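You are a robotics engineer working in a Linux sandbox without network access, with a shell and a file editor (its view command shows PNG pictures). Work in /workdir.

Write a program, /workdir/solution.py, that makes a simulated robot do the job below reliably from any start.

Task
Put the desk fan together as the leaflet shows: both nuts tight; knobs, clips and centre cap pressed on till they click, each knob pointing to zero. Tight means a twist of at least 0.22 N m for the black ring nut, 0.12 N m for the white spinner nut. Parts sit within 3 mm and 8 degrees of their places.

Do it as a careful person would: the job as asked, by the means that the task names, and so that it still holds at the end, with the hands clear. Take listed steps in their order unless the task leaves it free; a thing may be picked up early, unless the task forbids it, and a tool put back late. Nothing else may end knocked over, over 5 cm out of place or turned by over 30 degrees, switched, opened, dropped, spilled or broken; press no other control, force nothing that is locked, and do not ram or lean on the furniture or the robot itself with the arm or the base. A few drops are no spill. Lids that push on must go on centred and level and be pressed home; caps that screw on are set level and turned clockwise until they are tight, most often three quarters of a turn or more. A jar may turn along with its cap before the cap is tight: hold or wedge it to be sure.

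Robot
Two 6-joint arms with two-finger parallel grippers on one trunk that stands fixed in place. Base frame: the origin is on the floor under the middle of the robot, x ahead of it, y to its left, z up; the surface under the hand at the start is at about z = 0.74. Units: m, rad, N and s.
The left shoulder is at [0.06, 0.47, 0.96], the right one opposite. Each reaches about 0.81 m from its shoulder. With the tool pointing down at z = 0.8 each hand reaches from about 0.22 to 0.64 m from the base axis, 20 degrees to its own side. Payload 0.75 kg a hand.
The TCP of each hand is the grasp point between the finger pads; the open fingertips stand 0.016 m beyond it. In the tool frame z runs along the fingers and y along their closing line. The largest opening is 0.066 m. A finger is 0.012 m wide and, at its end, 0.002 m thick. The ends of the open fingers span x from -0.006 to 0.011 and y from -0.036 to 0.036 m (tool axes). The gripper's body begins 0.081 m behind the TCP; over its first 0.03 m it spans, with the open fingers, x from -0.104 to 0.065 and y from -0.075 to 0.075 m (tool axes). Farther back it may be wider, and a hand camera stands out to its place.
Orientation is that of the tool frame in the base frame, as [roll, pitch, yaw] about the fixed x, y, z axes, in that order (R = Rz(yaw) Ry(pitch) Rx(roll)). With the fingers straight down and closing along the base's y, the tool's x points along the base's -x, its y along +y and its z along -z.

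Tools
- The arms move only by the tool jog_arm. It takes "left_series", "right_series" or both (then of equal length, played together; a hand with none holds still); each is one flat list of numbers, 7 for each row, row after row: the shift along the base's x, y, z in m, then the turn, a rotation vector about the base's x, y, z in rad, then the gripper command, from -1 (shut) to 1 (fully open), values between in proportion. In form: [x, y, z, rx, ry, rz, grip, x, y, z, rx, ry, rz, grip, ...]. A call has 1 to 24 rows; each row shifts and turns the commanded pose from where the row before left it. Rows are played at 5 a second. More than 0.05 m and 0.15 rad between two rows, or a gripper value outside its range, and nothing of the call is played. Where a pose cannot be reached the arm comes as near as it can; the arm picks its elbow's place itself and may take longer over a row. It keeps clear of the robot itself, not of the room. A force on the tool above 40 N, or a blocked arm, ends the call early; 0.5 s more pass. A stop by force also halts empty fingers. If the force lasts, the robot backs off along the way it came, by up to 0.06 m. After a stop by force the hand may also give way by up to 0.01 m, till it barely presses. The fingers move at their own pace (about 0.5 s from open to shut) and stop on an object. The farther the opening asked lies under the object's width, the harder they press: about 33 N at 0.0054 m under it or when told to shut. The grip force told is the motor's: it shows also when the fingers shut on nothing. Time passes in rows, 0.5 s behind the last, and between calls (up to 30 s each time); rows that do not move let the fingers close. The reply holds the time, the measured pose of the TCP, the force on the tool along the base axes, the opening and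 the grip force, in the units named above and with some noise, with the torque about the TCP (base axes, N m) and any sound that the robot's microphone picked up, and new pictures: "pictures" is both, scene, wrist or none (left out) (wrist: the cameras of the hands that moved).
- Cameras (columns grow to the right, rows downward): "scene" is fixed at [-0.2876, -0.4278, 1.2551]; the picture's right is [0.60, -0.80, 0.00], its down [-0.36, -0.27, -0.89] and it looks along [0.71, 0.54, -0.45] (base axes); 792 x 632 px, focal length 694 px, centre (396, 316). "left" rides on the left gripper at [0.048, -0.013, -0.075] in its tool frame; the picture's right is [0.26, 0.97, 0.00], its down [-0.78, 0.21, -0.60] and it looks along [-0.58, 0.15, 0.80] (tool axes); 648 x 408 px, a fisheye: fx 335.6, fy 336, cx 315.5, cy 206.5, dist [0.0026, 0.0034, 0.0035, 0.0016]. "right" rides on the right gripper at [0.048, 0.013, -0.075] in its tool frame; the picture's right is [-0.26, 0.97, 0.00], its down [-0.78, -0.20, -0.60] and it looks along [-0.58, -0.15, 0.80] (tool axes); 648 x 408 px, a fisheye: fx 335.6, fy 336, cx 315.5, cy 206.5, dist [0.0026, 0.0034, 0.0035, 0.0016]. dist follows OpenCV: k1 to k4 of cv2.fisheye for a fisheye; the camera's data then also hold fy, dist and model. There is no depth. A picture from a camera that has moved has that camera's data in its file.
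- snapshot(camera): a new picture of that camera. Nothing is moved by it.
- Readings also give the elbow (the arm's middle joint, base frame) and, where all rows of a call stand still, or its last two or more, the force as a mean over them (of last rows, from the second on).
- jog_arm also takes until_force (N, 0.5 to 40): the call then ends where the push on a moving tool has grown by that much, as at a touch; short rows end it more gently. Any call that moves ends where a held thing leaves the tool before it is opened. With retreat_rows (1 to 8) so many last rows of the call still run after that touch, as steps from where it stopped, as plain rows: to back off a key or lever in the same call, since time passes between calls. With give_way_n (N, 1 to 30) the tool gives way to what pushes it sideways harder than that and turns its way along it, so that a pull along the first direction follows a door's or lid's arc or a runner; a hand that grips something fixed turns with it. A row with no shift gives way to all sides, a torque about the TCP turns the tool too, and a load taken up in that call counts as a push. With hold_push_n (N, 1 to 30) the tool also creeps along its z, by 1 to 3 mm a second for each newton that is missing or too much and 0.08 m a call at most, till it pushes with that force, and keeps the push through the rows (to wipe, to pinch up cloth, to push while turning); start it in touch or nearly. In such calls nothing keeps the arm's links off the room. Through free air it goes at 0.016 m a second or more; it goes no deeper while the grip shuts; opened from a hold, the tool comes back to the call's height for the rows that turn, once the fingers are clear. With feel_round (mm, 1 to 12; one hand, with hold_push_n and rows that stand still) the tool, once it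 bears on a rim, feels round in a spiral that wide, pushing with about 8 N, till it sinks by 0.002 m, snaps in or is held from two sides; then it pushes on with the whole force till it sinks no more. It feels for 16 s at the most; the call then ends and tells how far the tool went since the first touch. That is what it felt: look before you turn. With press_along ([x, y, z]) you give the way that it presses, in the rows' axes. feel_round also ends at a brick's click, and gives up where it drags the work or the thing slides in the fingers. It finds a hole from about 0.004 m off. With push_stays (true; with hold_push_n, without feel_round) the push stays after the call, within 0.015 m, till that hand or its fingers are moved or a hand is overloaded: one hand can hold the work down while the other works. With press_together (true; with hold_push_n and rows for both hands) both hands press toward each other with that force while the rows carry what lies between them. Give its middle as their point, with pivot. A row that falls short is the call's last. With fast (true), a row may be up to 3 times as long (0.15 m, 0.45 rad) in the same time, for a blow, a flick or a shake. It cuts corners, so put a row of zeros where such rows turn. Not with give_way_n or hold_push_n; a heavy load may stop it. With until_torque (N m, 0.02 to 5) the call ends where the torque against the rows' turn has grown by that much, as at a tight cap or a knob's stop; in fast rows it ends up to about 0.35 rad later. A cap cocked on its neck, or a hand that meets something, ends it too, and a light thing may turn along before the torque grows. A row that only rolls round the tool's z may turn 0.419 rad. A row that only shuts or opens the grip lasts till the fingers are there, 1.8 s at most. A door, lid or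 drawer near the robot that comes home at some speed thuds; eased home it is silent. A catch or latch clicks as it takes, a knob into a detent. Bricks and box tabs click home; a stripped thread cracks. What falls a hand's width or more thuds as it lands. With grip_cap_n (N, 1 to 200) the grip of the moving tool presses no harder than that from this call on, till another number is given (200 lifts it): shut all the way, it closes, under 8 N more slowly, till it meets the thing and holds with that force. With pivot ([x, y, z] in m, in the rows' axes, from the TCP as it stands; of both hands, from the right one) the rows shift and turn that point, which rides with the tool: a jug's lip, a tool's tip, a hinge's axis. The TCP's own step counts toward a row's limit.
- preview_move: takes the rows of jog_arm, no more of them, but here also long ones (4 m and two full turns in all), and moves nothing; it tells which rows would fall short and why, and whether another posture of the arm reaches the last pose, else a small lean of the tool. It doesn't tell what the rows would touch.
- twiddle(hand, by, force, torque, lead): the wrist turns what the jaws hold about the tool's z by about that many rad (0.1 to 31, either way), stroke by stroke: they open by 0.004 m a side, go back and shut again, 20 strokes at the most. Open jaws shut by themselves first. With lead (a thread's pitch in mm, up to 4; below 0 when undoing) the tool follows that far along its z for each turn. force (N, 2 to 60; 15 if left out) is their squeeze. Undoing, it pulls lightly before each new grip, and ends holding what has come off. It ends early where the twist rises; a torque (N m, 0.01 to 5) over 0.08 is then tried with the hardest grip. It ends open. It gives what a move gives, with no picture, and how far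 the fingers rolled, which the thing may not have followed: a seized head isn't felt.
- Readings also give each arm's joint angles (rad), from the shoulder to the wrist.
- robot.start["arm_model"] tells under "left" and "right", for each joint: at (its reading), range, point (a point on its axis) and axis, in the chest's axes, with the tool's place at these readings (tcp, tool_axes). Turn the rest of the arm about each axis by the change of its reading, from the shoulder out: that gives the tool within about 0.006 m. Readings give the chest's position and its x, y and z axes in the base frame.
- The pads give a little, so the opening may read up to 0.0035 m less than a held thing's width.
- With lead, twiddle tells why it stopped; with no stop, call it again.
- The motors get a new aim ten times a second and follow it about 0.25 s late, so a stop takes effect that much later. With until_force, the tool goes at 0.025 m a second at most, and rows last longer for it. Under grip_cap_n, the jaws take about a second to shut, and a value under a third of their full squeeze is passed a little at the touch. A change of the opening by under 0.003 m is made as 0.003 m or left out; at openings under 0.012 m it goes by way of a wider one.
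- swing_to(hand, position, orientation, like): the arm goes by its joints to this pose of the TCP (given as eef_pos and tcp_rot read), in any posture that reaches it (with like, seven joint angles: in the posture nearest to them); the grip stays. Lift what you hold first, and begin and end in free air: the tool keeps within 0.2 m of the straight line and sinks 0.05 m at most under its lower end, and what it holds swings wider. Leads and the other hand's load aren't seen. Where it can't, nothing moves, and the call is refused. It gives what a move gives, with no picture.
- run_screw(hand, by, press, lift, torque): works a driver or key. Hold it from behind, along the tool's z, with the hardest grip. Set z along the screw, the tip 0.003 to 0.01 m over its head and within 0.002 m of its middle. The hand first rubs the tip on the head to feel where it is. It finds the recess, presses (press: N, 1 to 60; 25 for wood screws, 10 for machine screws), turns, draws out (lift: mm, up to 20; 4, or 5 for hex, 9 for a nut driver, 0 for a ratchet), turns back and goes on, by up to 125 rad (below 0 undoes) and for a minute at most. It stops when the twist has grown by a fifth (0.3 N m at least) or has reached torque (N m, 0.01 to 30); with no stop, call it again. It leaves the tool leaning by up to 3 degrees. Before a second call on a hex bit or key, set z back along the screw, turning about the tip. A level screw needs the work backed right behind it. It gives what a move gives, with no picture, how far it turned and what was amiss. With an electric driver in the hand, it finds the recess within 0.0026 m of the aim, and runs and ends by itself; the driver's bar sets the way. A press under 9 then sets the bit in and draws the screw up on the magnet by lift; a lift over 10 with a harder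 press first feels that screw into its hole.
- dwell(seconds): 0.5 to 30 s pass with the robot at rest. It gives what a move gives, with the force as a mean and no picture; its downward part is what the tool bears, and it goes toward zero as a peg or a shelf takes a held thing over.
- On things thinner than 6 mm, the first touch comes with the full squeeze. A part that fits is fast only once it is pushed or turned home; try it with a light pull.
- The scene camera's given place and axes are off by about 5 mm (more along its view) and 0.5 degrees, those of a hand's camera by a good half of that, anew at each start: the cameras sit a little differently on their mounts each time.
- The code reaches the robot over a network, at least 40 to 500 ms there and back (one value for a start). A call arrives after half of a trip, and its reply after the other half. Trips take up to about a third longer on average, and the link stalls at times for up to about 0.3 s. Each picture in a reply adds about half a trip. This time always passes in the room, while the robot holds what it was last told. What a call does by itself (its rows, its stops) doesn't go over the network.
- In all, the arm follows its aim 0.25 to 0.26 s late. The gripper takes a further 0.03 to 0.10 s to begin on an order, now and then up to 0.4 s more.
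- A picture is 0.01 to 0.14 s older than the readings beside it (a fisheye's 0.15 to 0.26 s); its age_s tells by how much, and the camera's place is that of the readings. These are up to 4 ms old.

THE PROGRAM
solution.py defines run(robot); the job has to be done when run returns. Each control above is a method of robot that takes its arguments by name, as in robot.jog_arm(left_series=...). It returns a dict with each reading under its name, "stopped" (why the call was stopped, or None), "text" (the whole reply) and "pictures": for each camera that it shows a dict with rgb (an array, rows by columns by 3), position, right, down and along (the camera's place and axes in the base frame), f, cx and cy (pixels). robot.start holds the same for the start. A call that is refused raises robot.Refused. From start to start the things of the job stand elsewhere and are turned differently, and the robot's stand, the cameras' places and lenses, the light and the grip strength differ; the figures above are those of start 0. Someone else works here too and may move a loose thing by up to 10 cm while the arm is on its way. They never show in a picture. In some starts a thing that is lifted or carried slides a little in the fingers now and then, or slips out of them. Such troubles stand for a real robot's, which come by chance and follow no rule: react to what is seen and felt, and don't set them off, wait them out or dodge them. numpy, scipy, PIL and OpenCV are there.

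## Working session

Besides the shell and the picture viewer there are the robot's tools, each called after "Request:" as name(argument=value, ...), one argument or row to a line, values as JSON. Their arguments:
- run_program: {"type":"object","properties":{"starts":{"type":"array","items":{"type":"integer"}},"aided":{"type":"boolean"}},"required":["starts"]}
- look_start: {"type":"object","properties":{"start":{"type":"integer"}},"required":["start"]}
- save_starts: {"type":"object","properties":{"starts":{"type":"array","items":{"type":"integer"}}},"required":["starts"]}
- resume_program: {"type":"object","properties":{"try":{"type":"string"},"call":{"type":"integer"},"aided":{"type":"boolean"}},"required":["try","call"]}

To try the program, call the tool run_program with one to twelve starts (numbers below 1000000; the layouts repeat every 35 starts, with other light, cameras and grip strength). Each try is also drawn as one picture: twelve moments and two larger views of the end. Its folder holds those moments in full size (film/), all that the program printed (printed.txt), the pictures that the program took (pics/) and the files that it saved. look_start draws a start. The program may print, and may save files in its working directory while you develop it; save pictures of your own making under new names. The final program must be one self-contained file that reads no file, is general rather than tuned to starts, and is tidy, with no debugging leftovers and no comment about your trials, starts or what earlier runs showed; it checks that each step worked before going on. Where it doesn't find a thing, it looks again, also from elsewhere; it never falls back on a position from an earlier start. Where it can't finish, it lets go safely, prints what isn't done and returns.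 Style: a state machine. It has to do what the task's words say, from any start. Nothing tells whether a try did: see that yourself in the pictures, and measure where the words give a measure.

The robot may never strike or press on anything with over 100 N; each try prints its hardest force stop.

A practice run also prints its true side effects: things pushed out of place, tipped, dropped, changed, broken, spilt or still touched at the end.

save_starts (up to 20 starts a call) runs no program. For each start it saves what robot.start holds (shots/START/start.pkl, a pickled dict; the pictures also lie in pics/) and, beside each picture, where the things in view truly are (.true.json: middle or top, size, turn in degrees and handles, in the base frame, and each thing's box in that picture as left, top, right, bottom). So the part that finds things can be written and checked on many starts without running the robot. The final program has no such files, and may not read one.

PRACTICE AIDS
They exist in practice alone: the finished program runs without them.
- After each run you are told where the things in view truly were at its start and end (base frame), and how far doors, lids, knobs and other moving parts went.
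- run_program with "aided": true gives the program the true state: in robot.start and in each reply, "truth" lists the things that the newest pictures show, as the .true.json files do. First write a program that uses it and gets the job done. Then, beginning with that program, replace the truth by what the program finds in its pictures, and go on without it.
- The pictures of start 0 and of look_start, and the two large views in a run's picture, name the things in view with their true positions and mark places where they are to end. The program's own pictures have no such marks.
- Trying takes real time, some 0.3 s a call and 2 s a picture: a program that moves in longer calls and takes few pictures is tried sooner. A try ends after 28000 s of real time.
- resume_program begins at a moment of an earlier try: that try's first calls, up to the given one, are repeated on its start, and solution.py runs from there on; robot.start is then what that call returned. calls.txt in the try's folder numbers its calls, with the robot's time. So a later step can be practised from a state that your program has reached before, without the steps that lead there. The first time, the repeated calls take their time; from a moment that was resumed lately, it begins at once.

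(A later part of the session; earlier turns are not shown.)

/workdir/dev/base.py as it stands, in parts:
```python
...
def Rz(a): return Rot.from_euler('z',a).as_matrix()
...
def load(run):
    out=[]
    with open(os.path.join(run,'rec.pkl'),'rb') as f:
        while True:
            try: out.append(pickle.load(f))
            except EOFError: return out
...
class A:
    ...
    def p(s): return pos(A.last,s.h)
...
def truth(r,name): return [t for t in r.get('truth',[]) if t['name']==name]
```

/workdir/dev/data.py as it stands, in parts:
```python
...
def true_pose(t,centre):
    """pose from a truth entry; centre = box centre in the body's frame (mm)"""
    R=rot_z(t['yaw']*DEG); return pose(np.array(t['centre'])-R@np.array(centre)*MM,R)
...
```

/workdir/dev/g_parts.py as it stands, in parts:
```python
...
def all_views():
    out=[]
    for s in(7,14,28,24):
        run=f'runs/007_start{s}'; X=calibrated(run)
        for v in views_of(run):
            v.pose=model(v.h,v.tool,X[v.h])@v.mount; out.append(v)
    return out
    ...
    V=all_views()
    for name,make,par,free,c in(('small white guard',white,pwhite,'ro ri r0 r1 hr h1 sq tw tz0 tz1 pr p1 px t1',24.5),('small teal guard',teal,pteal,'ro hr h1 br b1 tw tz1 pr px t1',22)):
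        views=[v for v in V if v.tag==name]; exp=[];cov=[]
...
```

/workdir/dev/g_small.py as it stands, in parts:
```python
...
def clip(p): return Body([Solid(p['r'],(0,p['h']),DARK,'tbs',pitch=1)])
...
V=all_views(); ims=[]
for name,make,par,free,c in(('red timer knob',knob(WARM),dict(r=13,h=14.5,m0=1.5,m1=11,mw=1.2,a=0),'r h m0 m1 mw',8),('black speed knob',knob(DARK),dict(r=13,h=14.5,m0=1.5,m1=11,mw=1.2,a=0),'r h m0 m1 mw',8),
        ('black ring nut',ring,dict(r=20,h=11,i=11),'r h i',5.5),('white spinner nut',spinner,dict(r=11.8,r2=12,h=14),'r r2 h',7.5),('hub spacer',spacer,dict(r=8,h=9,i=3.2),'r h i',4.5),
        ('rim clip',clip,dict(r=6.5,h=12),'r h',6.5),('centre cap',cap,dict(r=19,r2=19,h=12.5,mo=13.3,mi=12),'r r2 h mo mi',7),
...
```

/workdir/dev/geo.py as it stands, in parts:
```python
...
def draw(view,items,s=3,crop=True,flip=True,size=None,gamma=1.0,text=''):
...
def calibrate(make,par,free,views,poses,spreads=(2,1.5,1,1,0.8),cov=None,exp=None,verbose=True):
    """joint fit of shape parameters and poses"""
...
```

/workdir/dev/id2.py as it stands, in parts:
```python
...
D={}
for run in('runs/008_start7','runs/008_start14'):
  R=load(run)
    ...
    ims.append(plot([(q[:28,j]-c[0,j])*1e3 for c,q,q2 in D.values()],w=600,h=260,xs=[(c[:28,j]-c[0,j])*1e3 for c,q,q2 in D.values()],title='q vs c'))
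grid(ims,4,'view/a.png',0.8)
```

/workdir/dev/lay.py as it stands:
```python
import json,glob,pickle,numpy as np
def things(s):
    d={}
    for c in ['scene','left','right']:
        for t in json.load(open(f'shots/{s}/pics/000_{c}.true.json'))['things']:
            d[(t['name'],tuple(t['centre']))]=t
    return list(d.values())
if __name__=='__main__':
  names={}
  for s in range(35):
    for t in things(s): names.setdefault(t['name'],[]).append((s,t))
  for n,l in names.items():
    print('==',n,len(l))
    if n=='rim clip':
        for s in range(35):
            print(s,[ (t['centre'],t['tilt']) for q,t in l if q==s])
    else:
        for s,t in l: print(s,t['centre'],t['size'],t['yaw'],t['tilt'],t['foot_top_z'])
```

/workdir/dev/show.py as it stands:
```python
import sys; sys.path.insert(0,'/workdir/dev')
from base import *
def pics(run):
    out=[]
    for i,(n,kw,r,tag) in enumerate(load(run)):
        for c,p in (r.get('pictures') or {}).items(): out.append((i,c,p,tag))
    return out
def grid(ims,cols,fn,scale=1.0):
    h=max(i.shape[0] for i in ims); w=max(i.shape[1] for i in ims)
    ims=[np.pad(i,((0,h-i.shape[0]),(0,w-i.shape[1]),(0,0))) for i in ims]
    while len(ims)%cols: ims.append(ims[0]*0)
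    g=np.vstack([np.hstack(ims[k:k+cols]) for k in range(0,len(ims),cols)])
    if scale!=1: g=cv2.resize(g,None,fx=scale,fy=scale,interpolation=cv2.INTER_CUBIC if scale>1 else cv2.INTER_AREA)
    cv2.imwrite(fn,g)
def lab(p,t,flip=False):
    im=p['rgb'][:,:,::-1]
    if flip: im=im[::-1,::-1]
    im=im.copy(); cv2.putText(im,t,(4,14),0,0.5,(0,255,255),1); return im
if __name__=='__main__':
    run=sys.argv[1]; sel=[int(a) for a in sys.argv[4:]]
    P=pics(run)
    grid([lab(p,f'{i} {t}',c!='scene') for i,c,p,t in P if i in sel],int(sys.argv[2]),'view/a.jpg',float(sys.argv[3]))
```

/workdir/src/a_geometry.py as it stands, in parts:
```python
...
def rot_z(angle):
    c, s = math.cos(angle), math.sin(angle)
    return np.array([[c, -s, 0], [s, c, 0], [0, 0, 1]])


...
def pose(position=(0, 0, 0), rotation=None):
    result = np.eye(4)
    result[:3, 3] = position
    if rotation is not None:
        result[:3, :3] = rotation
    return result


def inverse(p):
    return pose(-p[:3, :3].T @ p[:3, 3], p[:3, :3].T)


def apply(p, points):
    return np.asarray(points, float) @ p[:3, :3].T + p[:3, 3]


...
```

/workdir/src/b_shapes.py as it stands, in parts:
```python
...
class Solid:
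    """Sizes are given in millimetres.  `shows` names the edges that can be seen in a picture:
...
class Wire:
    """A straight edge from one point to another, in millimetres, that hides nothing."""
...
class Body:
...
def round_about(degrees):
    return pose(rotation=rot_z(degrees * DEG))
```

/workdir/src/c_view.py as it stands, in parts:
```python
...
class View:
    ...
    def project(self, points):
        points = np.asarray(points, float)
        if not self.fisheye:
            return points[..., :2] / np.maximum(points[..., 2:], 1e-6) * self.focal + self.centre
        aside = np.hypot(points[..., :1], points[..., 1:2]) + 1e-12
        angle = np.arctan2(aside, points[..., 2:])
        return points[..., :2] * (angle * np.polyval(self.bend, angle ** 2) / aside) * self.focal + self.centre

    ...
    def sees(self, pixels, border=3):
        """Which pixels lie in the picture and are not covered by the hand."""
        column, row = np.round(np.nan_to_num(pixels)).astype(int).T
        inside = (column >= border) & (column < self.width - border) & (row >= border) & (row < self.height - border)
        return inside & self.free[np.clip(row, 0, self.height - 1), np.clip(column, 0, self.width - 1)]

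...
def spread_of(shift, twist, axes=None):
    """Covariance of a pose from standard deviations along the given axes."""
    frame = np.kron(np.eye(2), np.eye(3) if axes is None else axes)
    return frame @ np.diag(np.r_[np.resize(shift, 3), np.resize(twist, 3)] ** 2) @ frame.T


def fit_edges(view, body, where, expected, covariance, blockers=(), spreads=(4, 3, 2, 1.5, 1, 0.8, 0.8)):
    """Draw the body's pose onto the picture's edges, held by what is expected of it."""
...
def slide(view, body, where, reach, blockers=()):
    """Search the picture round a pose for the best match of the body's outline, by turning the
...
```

View /workdir/view/a.jpg

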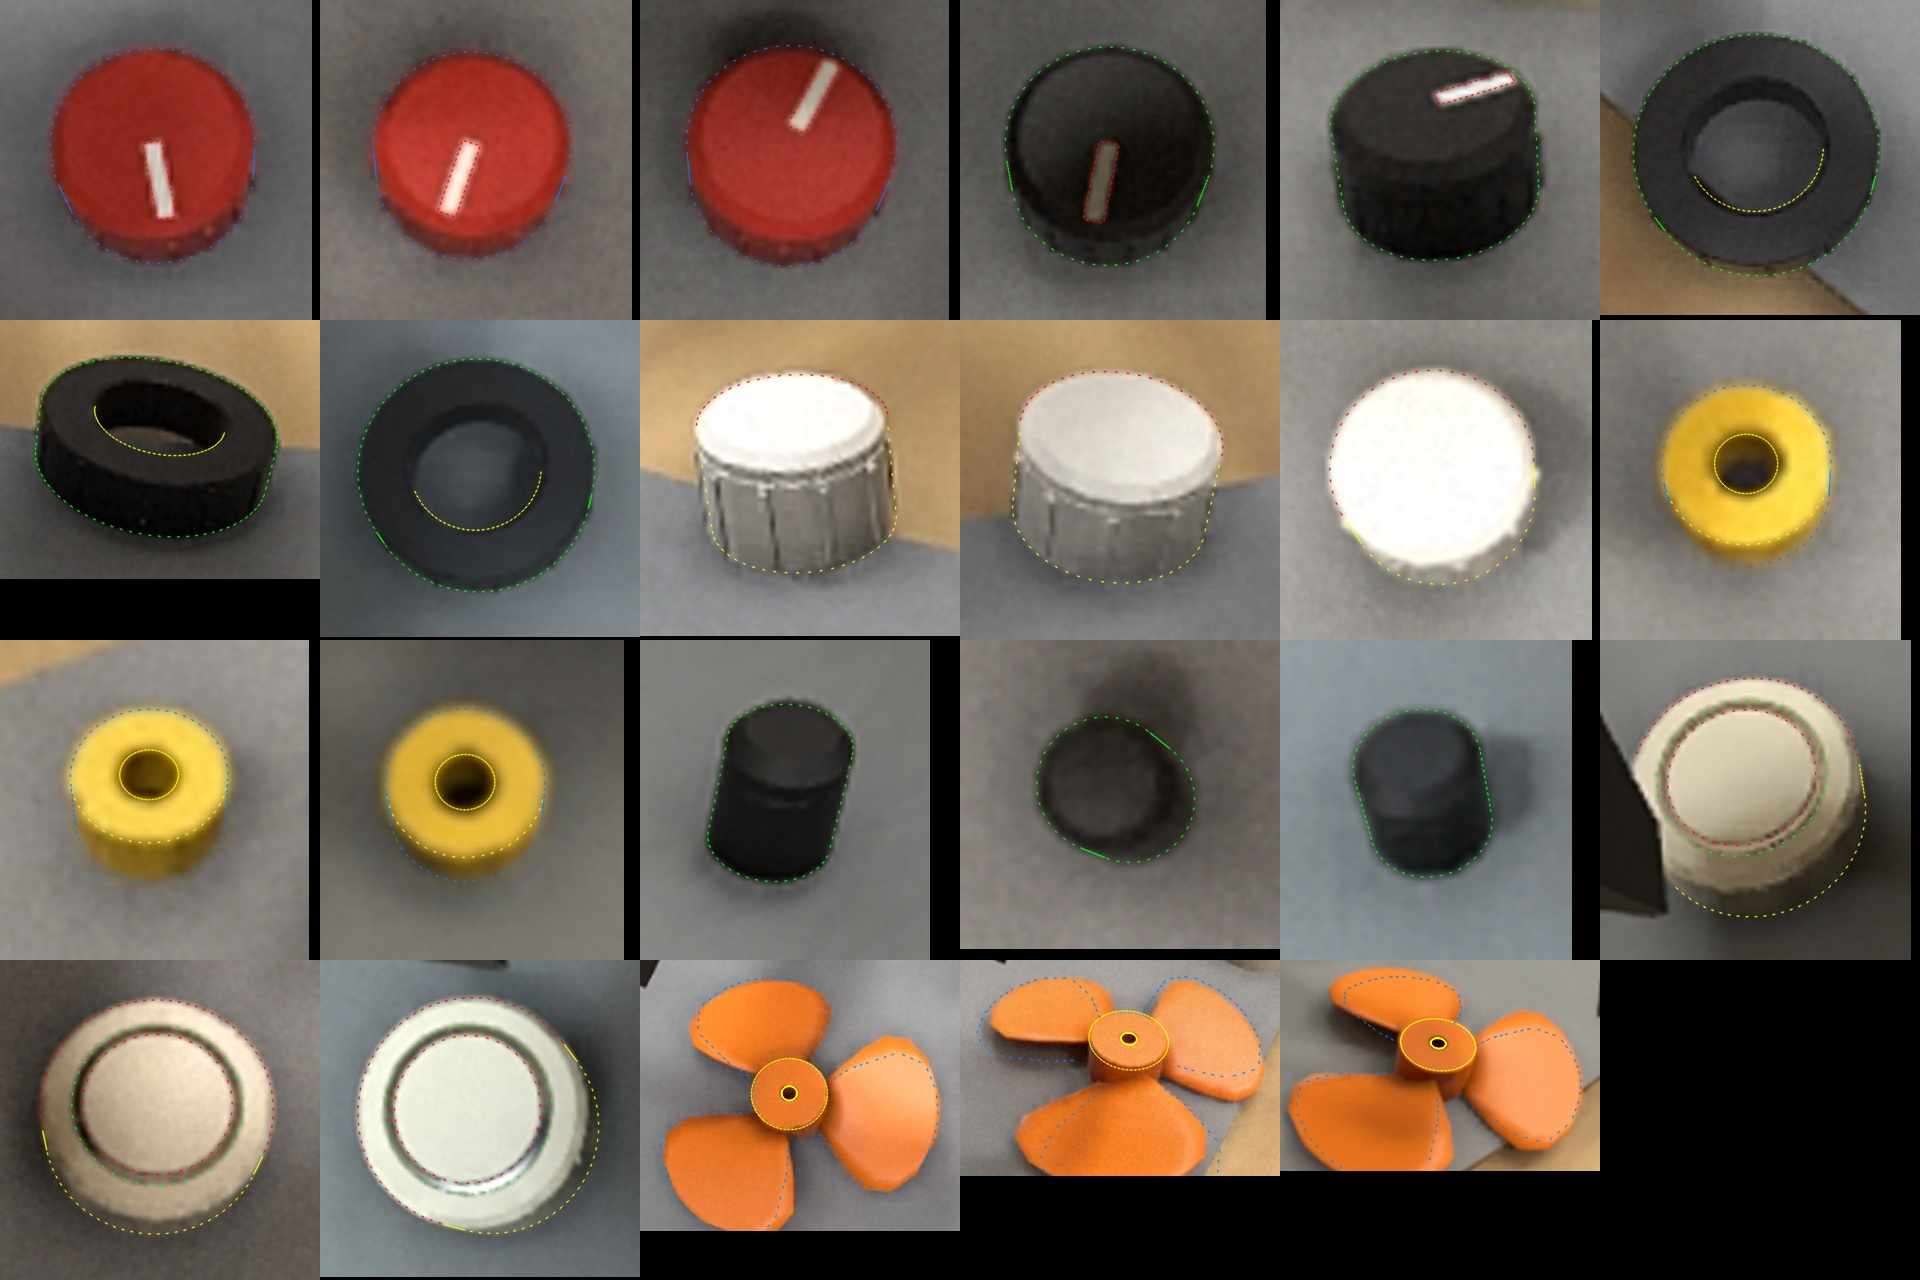

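```bash
cd /workdir && cat > dev/g_prop.py <<'E'
from g_parts import *
V=all_views(); name='small orange propeller'
hub=Body([Solid(15.1,(0,20),ANY,'tch',hole=3.03,pitch=1.5)])
views=[];poses=[]
for v in V:
    for t in truth(v.r,name):
        if t['tilt']>1 or v.tag!=name: continue
        T=true_pose(t,(5.5,1.5,10)); T[2,3]=0.748; w=inverse(v.pose)@T
        sc,w2=slide(v,hub,w,10); f=fit_edges(v,hub,w2,w,spread_of((.005,.005,.0005),.002,v.pose[:3,:3].T)); views.append(v); poses.append(f.where)
        print(((inverse(true_pose(t,(0,0,10)))@v.pose@f.where)[:3,3]*1e3).round(1),round(f.support,2),end=' ')
# carve
g=np.stack(np.meshgrid(np.arange(10,70,1.),np.arange(-45,45,1.),np.arange(0,21,1.),indexing='ij'),-1); P=g.reshape(-1,3)*MM
bad=np.zeros(len(P)); n=np.zeros(len(P))
for v,w in zip(views,poses):
    s=v.smooth; m=(s[...,0]>1.45*s[...,1])&(s[...,0]>2.2*s[...,2])
    for k in range(3):
        px=v.project(apply(w@round_about(120*k),P)); ok=v.sees(px); c=np.clip(np.round(px).astype(int),0,[647,407]); n+=ok; bad+=ok&~m[c[:,1],c[:,0]]
occ=(bad/np.maximum(n,1)<0.06).reshape(g.shape[:3]); z=np.where(occ.any(2),(occ*g[...,2]).sum(2)/np.maximum(occ.sum(2),1),-5)
im=cv2.resize(cv2.applyColorMap(np.clip((z+5)*10,0,255).astype(np.uint8),cv2.COLORMAP_JET),None,fx=7,fy=7,interpolation=cv2.INTER_NEAREST); cv2.imwrite('view/a.jpg',im)
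m=(occ.any(2)&(np.abs(np.arctan2(g[...,0,1],g[...,0,0]))<55*DEG)&(np.hypot(g[...,0,0],g[...,0,1])>16)).astype(np.uint8)
c=max(cv2.findContours(m,cv2.RETR_EXTERNAL,cv2.CHAIN_APPROX_NONE)[0],key=len); c=cv2.approxPolyDP(c,1.0,True)[:,0]
print([(int(g[i,j,0,0]),int(g[i,j,0,1]),round(float(z[i,j]),1)) for j,i in c])
pickle.dump(poses,open('view/pp.pkl','wb'))
E
python3 dev/g_prop.py
```

```text
[-5.9 -0.4  0. ] 0.93 [-6.1 -0.1 -0.1] 0.8 [-5.1 -2.1 -0.1] 0.93 [-4.5 -2.4 -0. ] 0.87 [-7.1  0.5  0.1] 0.94 [-6.6  0.2 -0.1] 0.87 [-7.2  1.   0. ] 0.93 [-8.2 -0.4  0.1] 0.79 [-8.9 -2.6 -0.1] 0.94 [-6.9 -2.2 -0.1] 0.74 [-7.9 -1.8 -0. ] 0.9 [-7.5 -2.  -0.1] 0.83 [-3.1 -2.9  0.1] 0.94 [-3.7 -6.7  0.3] 0.77 [-3.1 -2.5  0.1] 0.93 [-5.  -4.2  0.2] 0.83 [(38, 32, 15.5), (31, 28, 16.0), (13, 10, 13.0), (17, 0, 8.5), (14, -10, 3.5), (36, -31, 1.5), (44, -32, 2.5), (52, -27, 3.5), (56, -22, 4.0), (56, -20, 6.0), (54, -19, 5.7), (56, -17, 2.0), (54, -18, 3.0), (52, -15, 9.0), (57, -11, 4.5), (61, -10, 6.0), (62, 7, 9.0), (60, 12, 10.0), (61, 4, 8.0), (59, 3, 4.5), (56, 6, 1.0), (55, 5, 2.6), (54, 8, 3.0), (52, 7, 5.0), (50, 9, 2.0), (53, 12, 0.5), (49, 11, 2.5), (49, 13, 1.0), (46, 7, 1.7), (44, 13, 1.0), (41, 10, 3.0), (41, 13, 0.5), (40, 11, 0.0), (38, 14, 0.0), (35, 14, 4.8), (35, 16, 2.5), (33, 17, 8.6), (38, 20, 20.0), (41, 18, 19.5), (44, 20, 18.0), (49, 20, 14.5), (50, 17, 14.0), (51, 19, 9.0), (56, 19, 10.5), (56, 22, 11.0), (49, 30, 13.5), (45, 32, 14.0)]
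```

```bash
cd /workdir && cat > dev/g_prop2.py <<'E'
from g_parts import *
V=all_views(); name='small orange propeller'
views=[v for v in V if v.tag==name]; poses=pickle.load(open('view/pp.pkl','rb'))
B0=np.array([(17,-13,3.3),(27,-23,2.3),(36,-31,1.5),(44,-32.5,2.5),(52,-27,3.5),(61,-11,6),(62.5,6,9),(56.5,22,11.5),(49,30,13.5),(41,33,15),(31,28,16),(17,14,13.5)],float)
N=B0[:,:2]-[38,0]; N/=norm(N,axis=1)[:,None]
def blade(p): return B0+np.c_[N*np.array([p[f'b{k}'] for k in range(12)])[:,None],[p[f'z{k}'] for k in range(12)]]
def prop(p):
    S=[Solid(p['r'],(0,p['h']),ANY,'tch',hole=p['i'],pitch=1.5)]
    for k in range(3):
        Q=blade(p)@rot_z(k*120*DEG).T
        S+=[Wire(a,b,np.cross(b-a,UP),WARM,4) for a,b in zip(Q,Q[1:])]
    return Body(S)
par=dict(r=15.1,h=20,i=3.03,**{f'{c}{k}':0 for c in 'bz' for k in range(12)})
par,poses=calibrate(prop,par,[k for k in par if k!='h'],views,poses,spreads=(3,2,2,1.5,1,1,.8),cov=[spread_of((.003,.003,.0005),(.003,.003,.02),v.pose[:3,:3].T) for v in views],exp=list(poses))
print(blade(par).round(1).tolist())
grid([draw(v,[(prop(par),w)],size=400) for v,w in list(zip(views,poses))[::4]+list(zip(views,poses))[1::4]],4,'view/a.jpg')
E
python3 dev/g_prop2.py
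```

```text
support [0.906 0.834 0.912 0.874 0.905 0.838 0.899 0.759 0.9   0.79  0.886 0.823 0.921 0.805 0.91  0.844]
r=15.11(0.03), i=3.04(0.02), b0=1.05(0.12), b1=2.66(0.15), b2=2.38(0.17), b3=1.00(0.15), b4=1.85(0.14), b5=1.09(0.12), b6=0.27(0.11), b7=0.31(0.12), b8=0.42(0.14), b9=-0.49(0.17), b10=0.34(0.17), b11=-0.19(0.13), z0=0.24(0.27), z1=0.52(0.19), z2=1.30(0.20), z3=1.31(0.21), z4=1.66(0.23), z5=2.26(0.22), z6=1.94(0.20), z7=1.99(0.18), z8=1.44(0.18), z9=1.00(0.19), z10=0.58(0.20), z11=2.29(0.29)
[[16.1, -13.6, 3.5], [25.9, -25.4, 2.8], [35.8, -33.4, 2.8], [44.2, -33.5, 3.8], [52.9, -28.6, 5.2], [62.0, -11.5, 8.3], [62.8, 6.1, 10.9], [56.7, 22.2, 13.5], [49.1, 30.4, 14.9], [41.0, 32.5, 16.0], [30.9, 28.3, 16.6], [17.2, 13.9, 15.8]]
```

View /workdir/view/a.jpg

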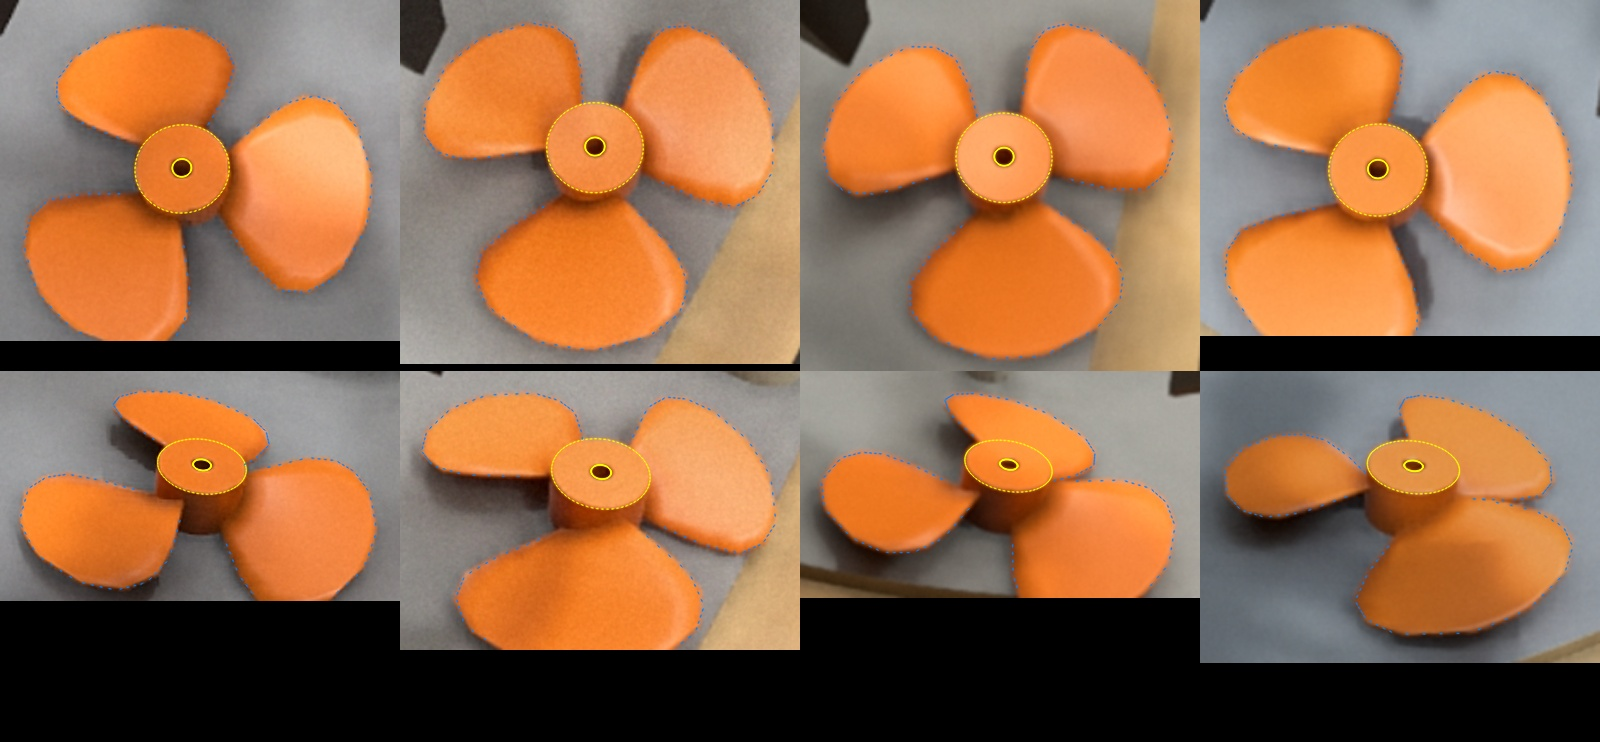

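```bash
cd /workdir && python3 - <<'E'
import sys; sys.path.insert(0,'dev')
from base import *
from lay import things
R=load('runs/008_start7'); 
print('real per call',np.mean([r['_real'] for n,kw,r,t in R[1:]]), 'sim per call',R[-1][2]['time_s']/len(R))
R=load('runs/007_start7'); 
for key in(True,False): print(key,np.mean([r['_real'] for n,kw,r,t in R[1:] if bool(r.get('pictures'))==key]),R[-1][2]['time_s']/len(R))
W,H=380,230; ims=[]
col={'desk':(200,230,240),'small white':(255,255,255),'small teal':(140,140,0),'small orange':(0,120,255),'hub':(0,220,255),'black speed':(60,60,60),'red timer':(0,0,220),'black ring':(0,0,0),'white spinner':(255,255,255),'rim':(0,0,0),'centre':(190,220,230)}
for s in range(35):
    T=things(s); im=np.full((H,W,3),(110,160,190),np.uint8); k=300
    P=lambda p:(int(W/2-p[1]*k),int(H-(p[0]-0.05)*k))
    def box(t,c):
        R=Rz(np.radians(t['yaw']))[:2,:2]; pts=[P(np.array(t['centre'][:2])+R@(np.array(t['size'][:2])/2*x)) for x in([1,1],[1,-1],[-1,-1],[-1,1])]; cv2.fillPoly(im,[np.array(pts)],c)
    for t in T:
        if t['name']=='grey work board': box(t,(140,135,130))
    for t in T:
        c=[v for n,v in col.items() if t['name'].startswith(n)]
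        if t['name'].startswith('desk'):
            box(t,c[0]); m=np.array(t['centre'])+Rz(np.radians(t['yaw']))@[0,.022,0]; cv2.circle(im,P(m),8,(0,0,0),1); r=[np.hypot(m[0]-.06,m[1]-y) for y in(.47,-.47)]
        elif c: cv2.circle(im,P(t['centre']),max(2,int(t['size'][0]/2*k)),c[0],-1)
        elif t['name']!='grey work board' and t['size'][0]<0.4: box(t,(200,120,200))
    for y in(.47,-.47):
        for rr in(.6,.49): cv2.circle(im,P((.06,y)),int(rr*k),(255,0,0) if rr>.5 else (0,160,0),1)
    cv2.putText(im,f'{s} {r[0]:.2f} {r[1]:.2f}',(W//2-60,H-6),0,.5,(0,0,0),1); ims.append(im)
from show import grid
grid(ims,5,'view/a.png')
E
```

```text
real per call 0.9241568612270668 sim per call 1.4040650406504065
True 1.3557846811082628 1.679020979020979
False 0.8251558352600444 1.679020979020979
```

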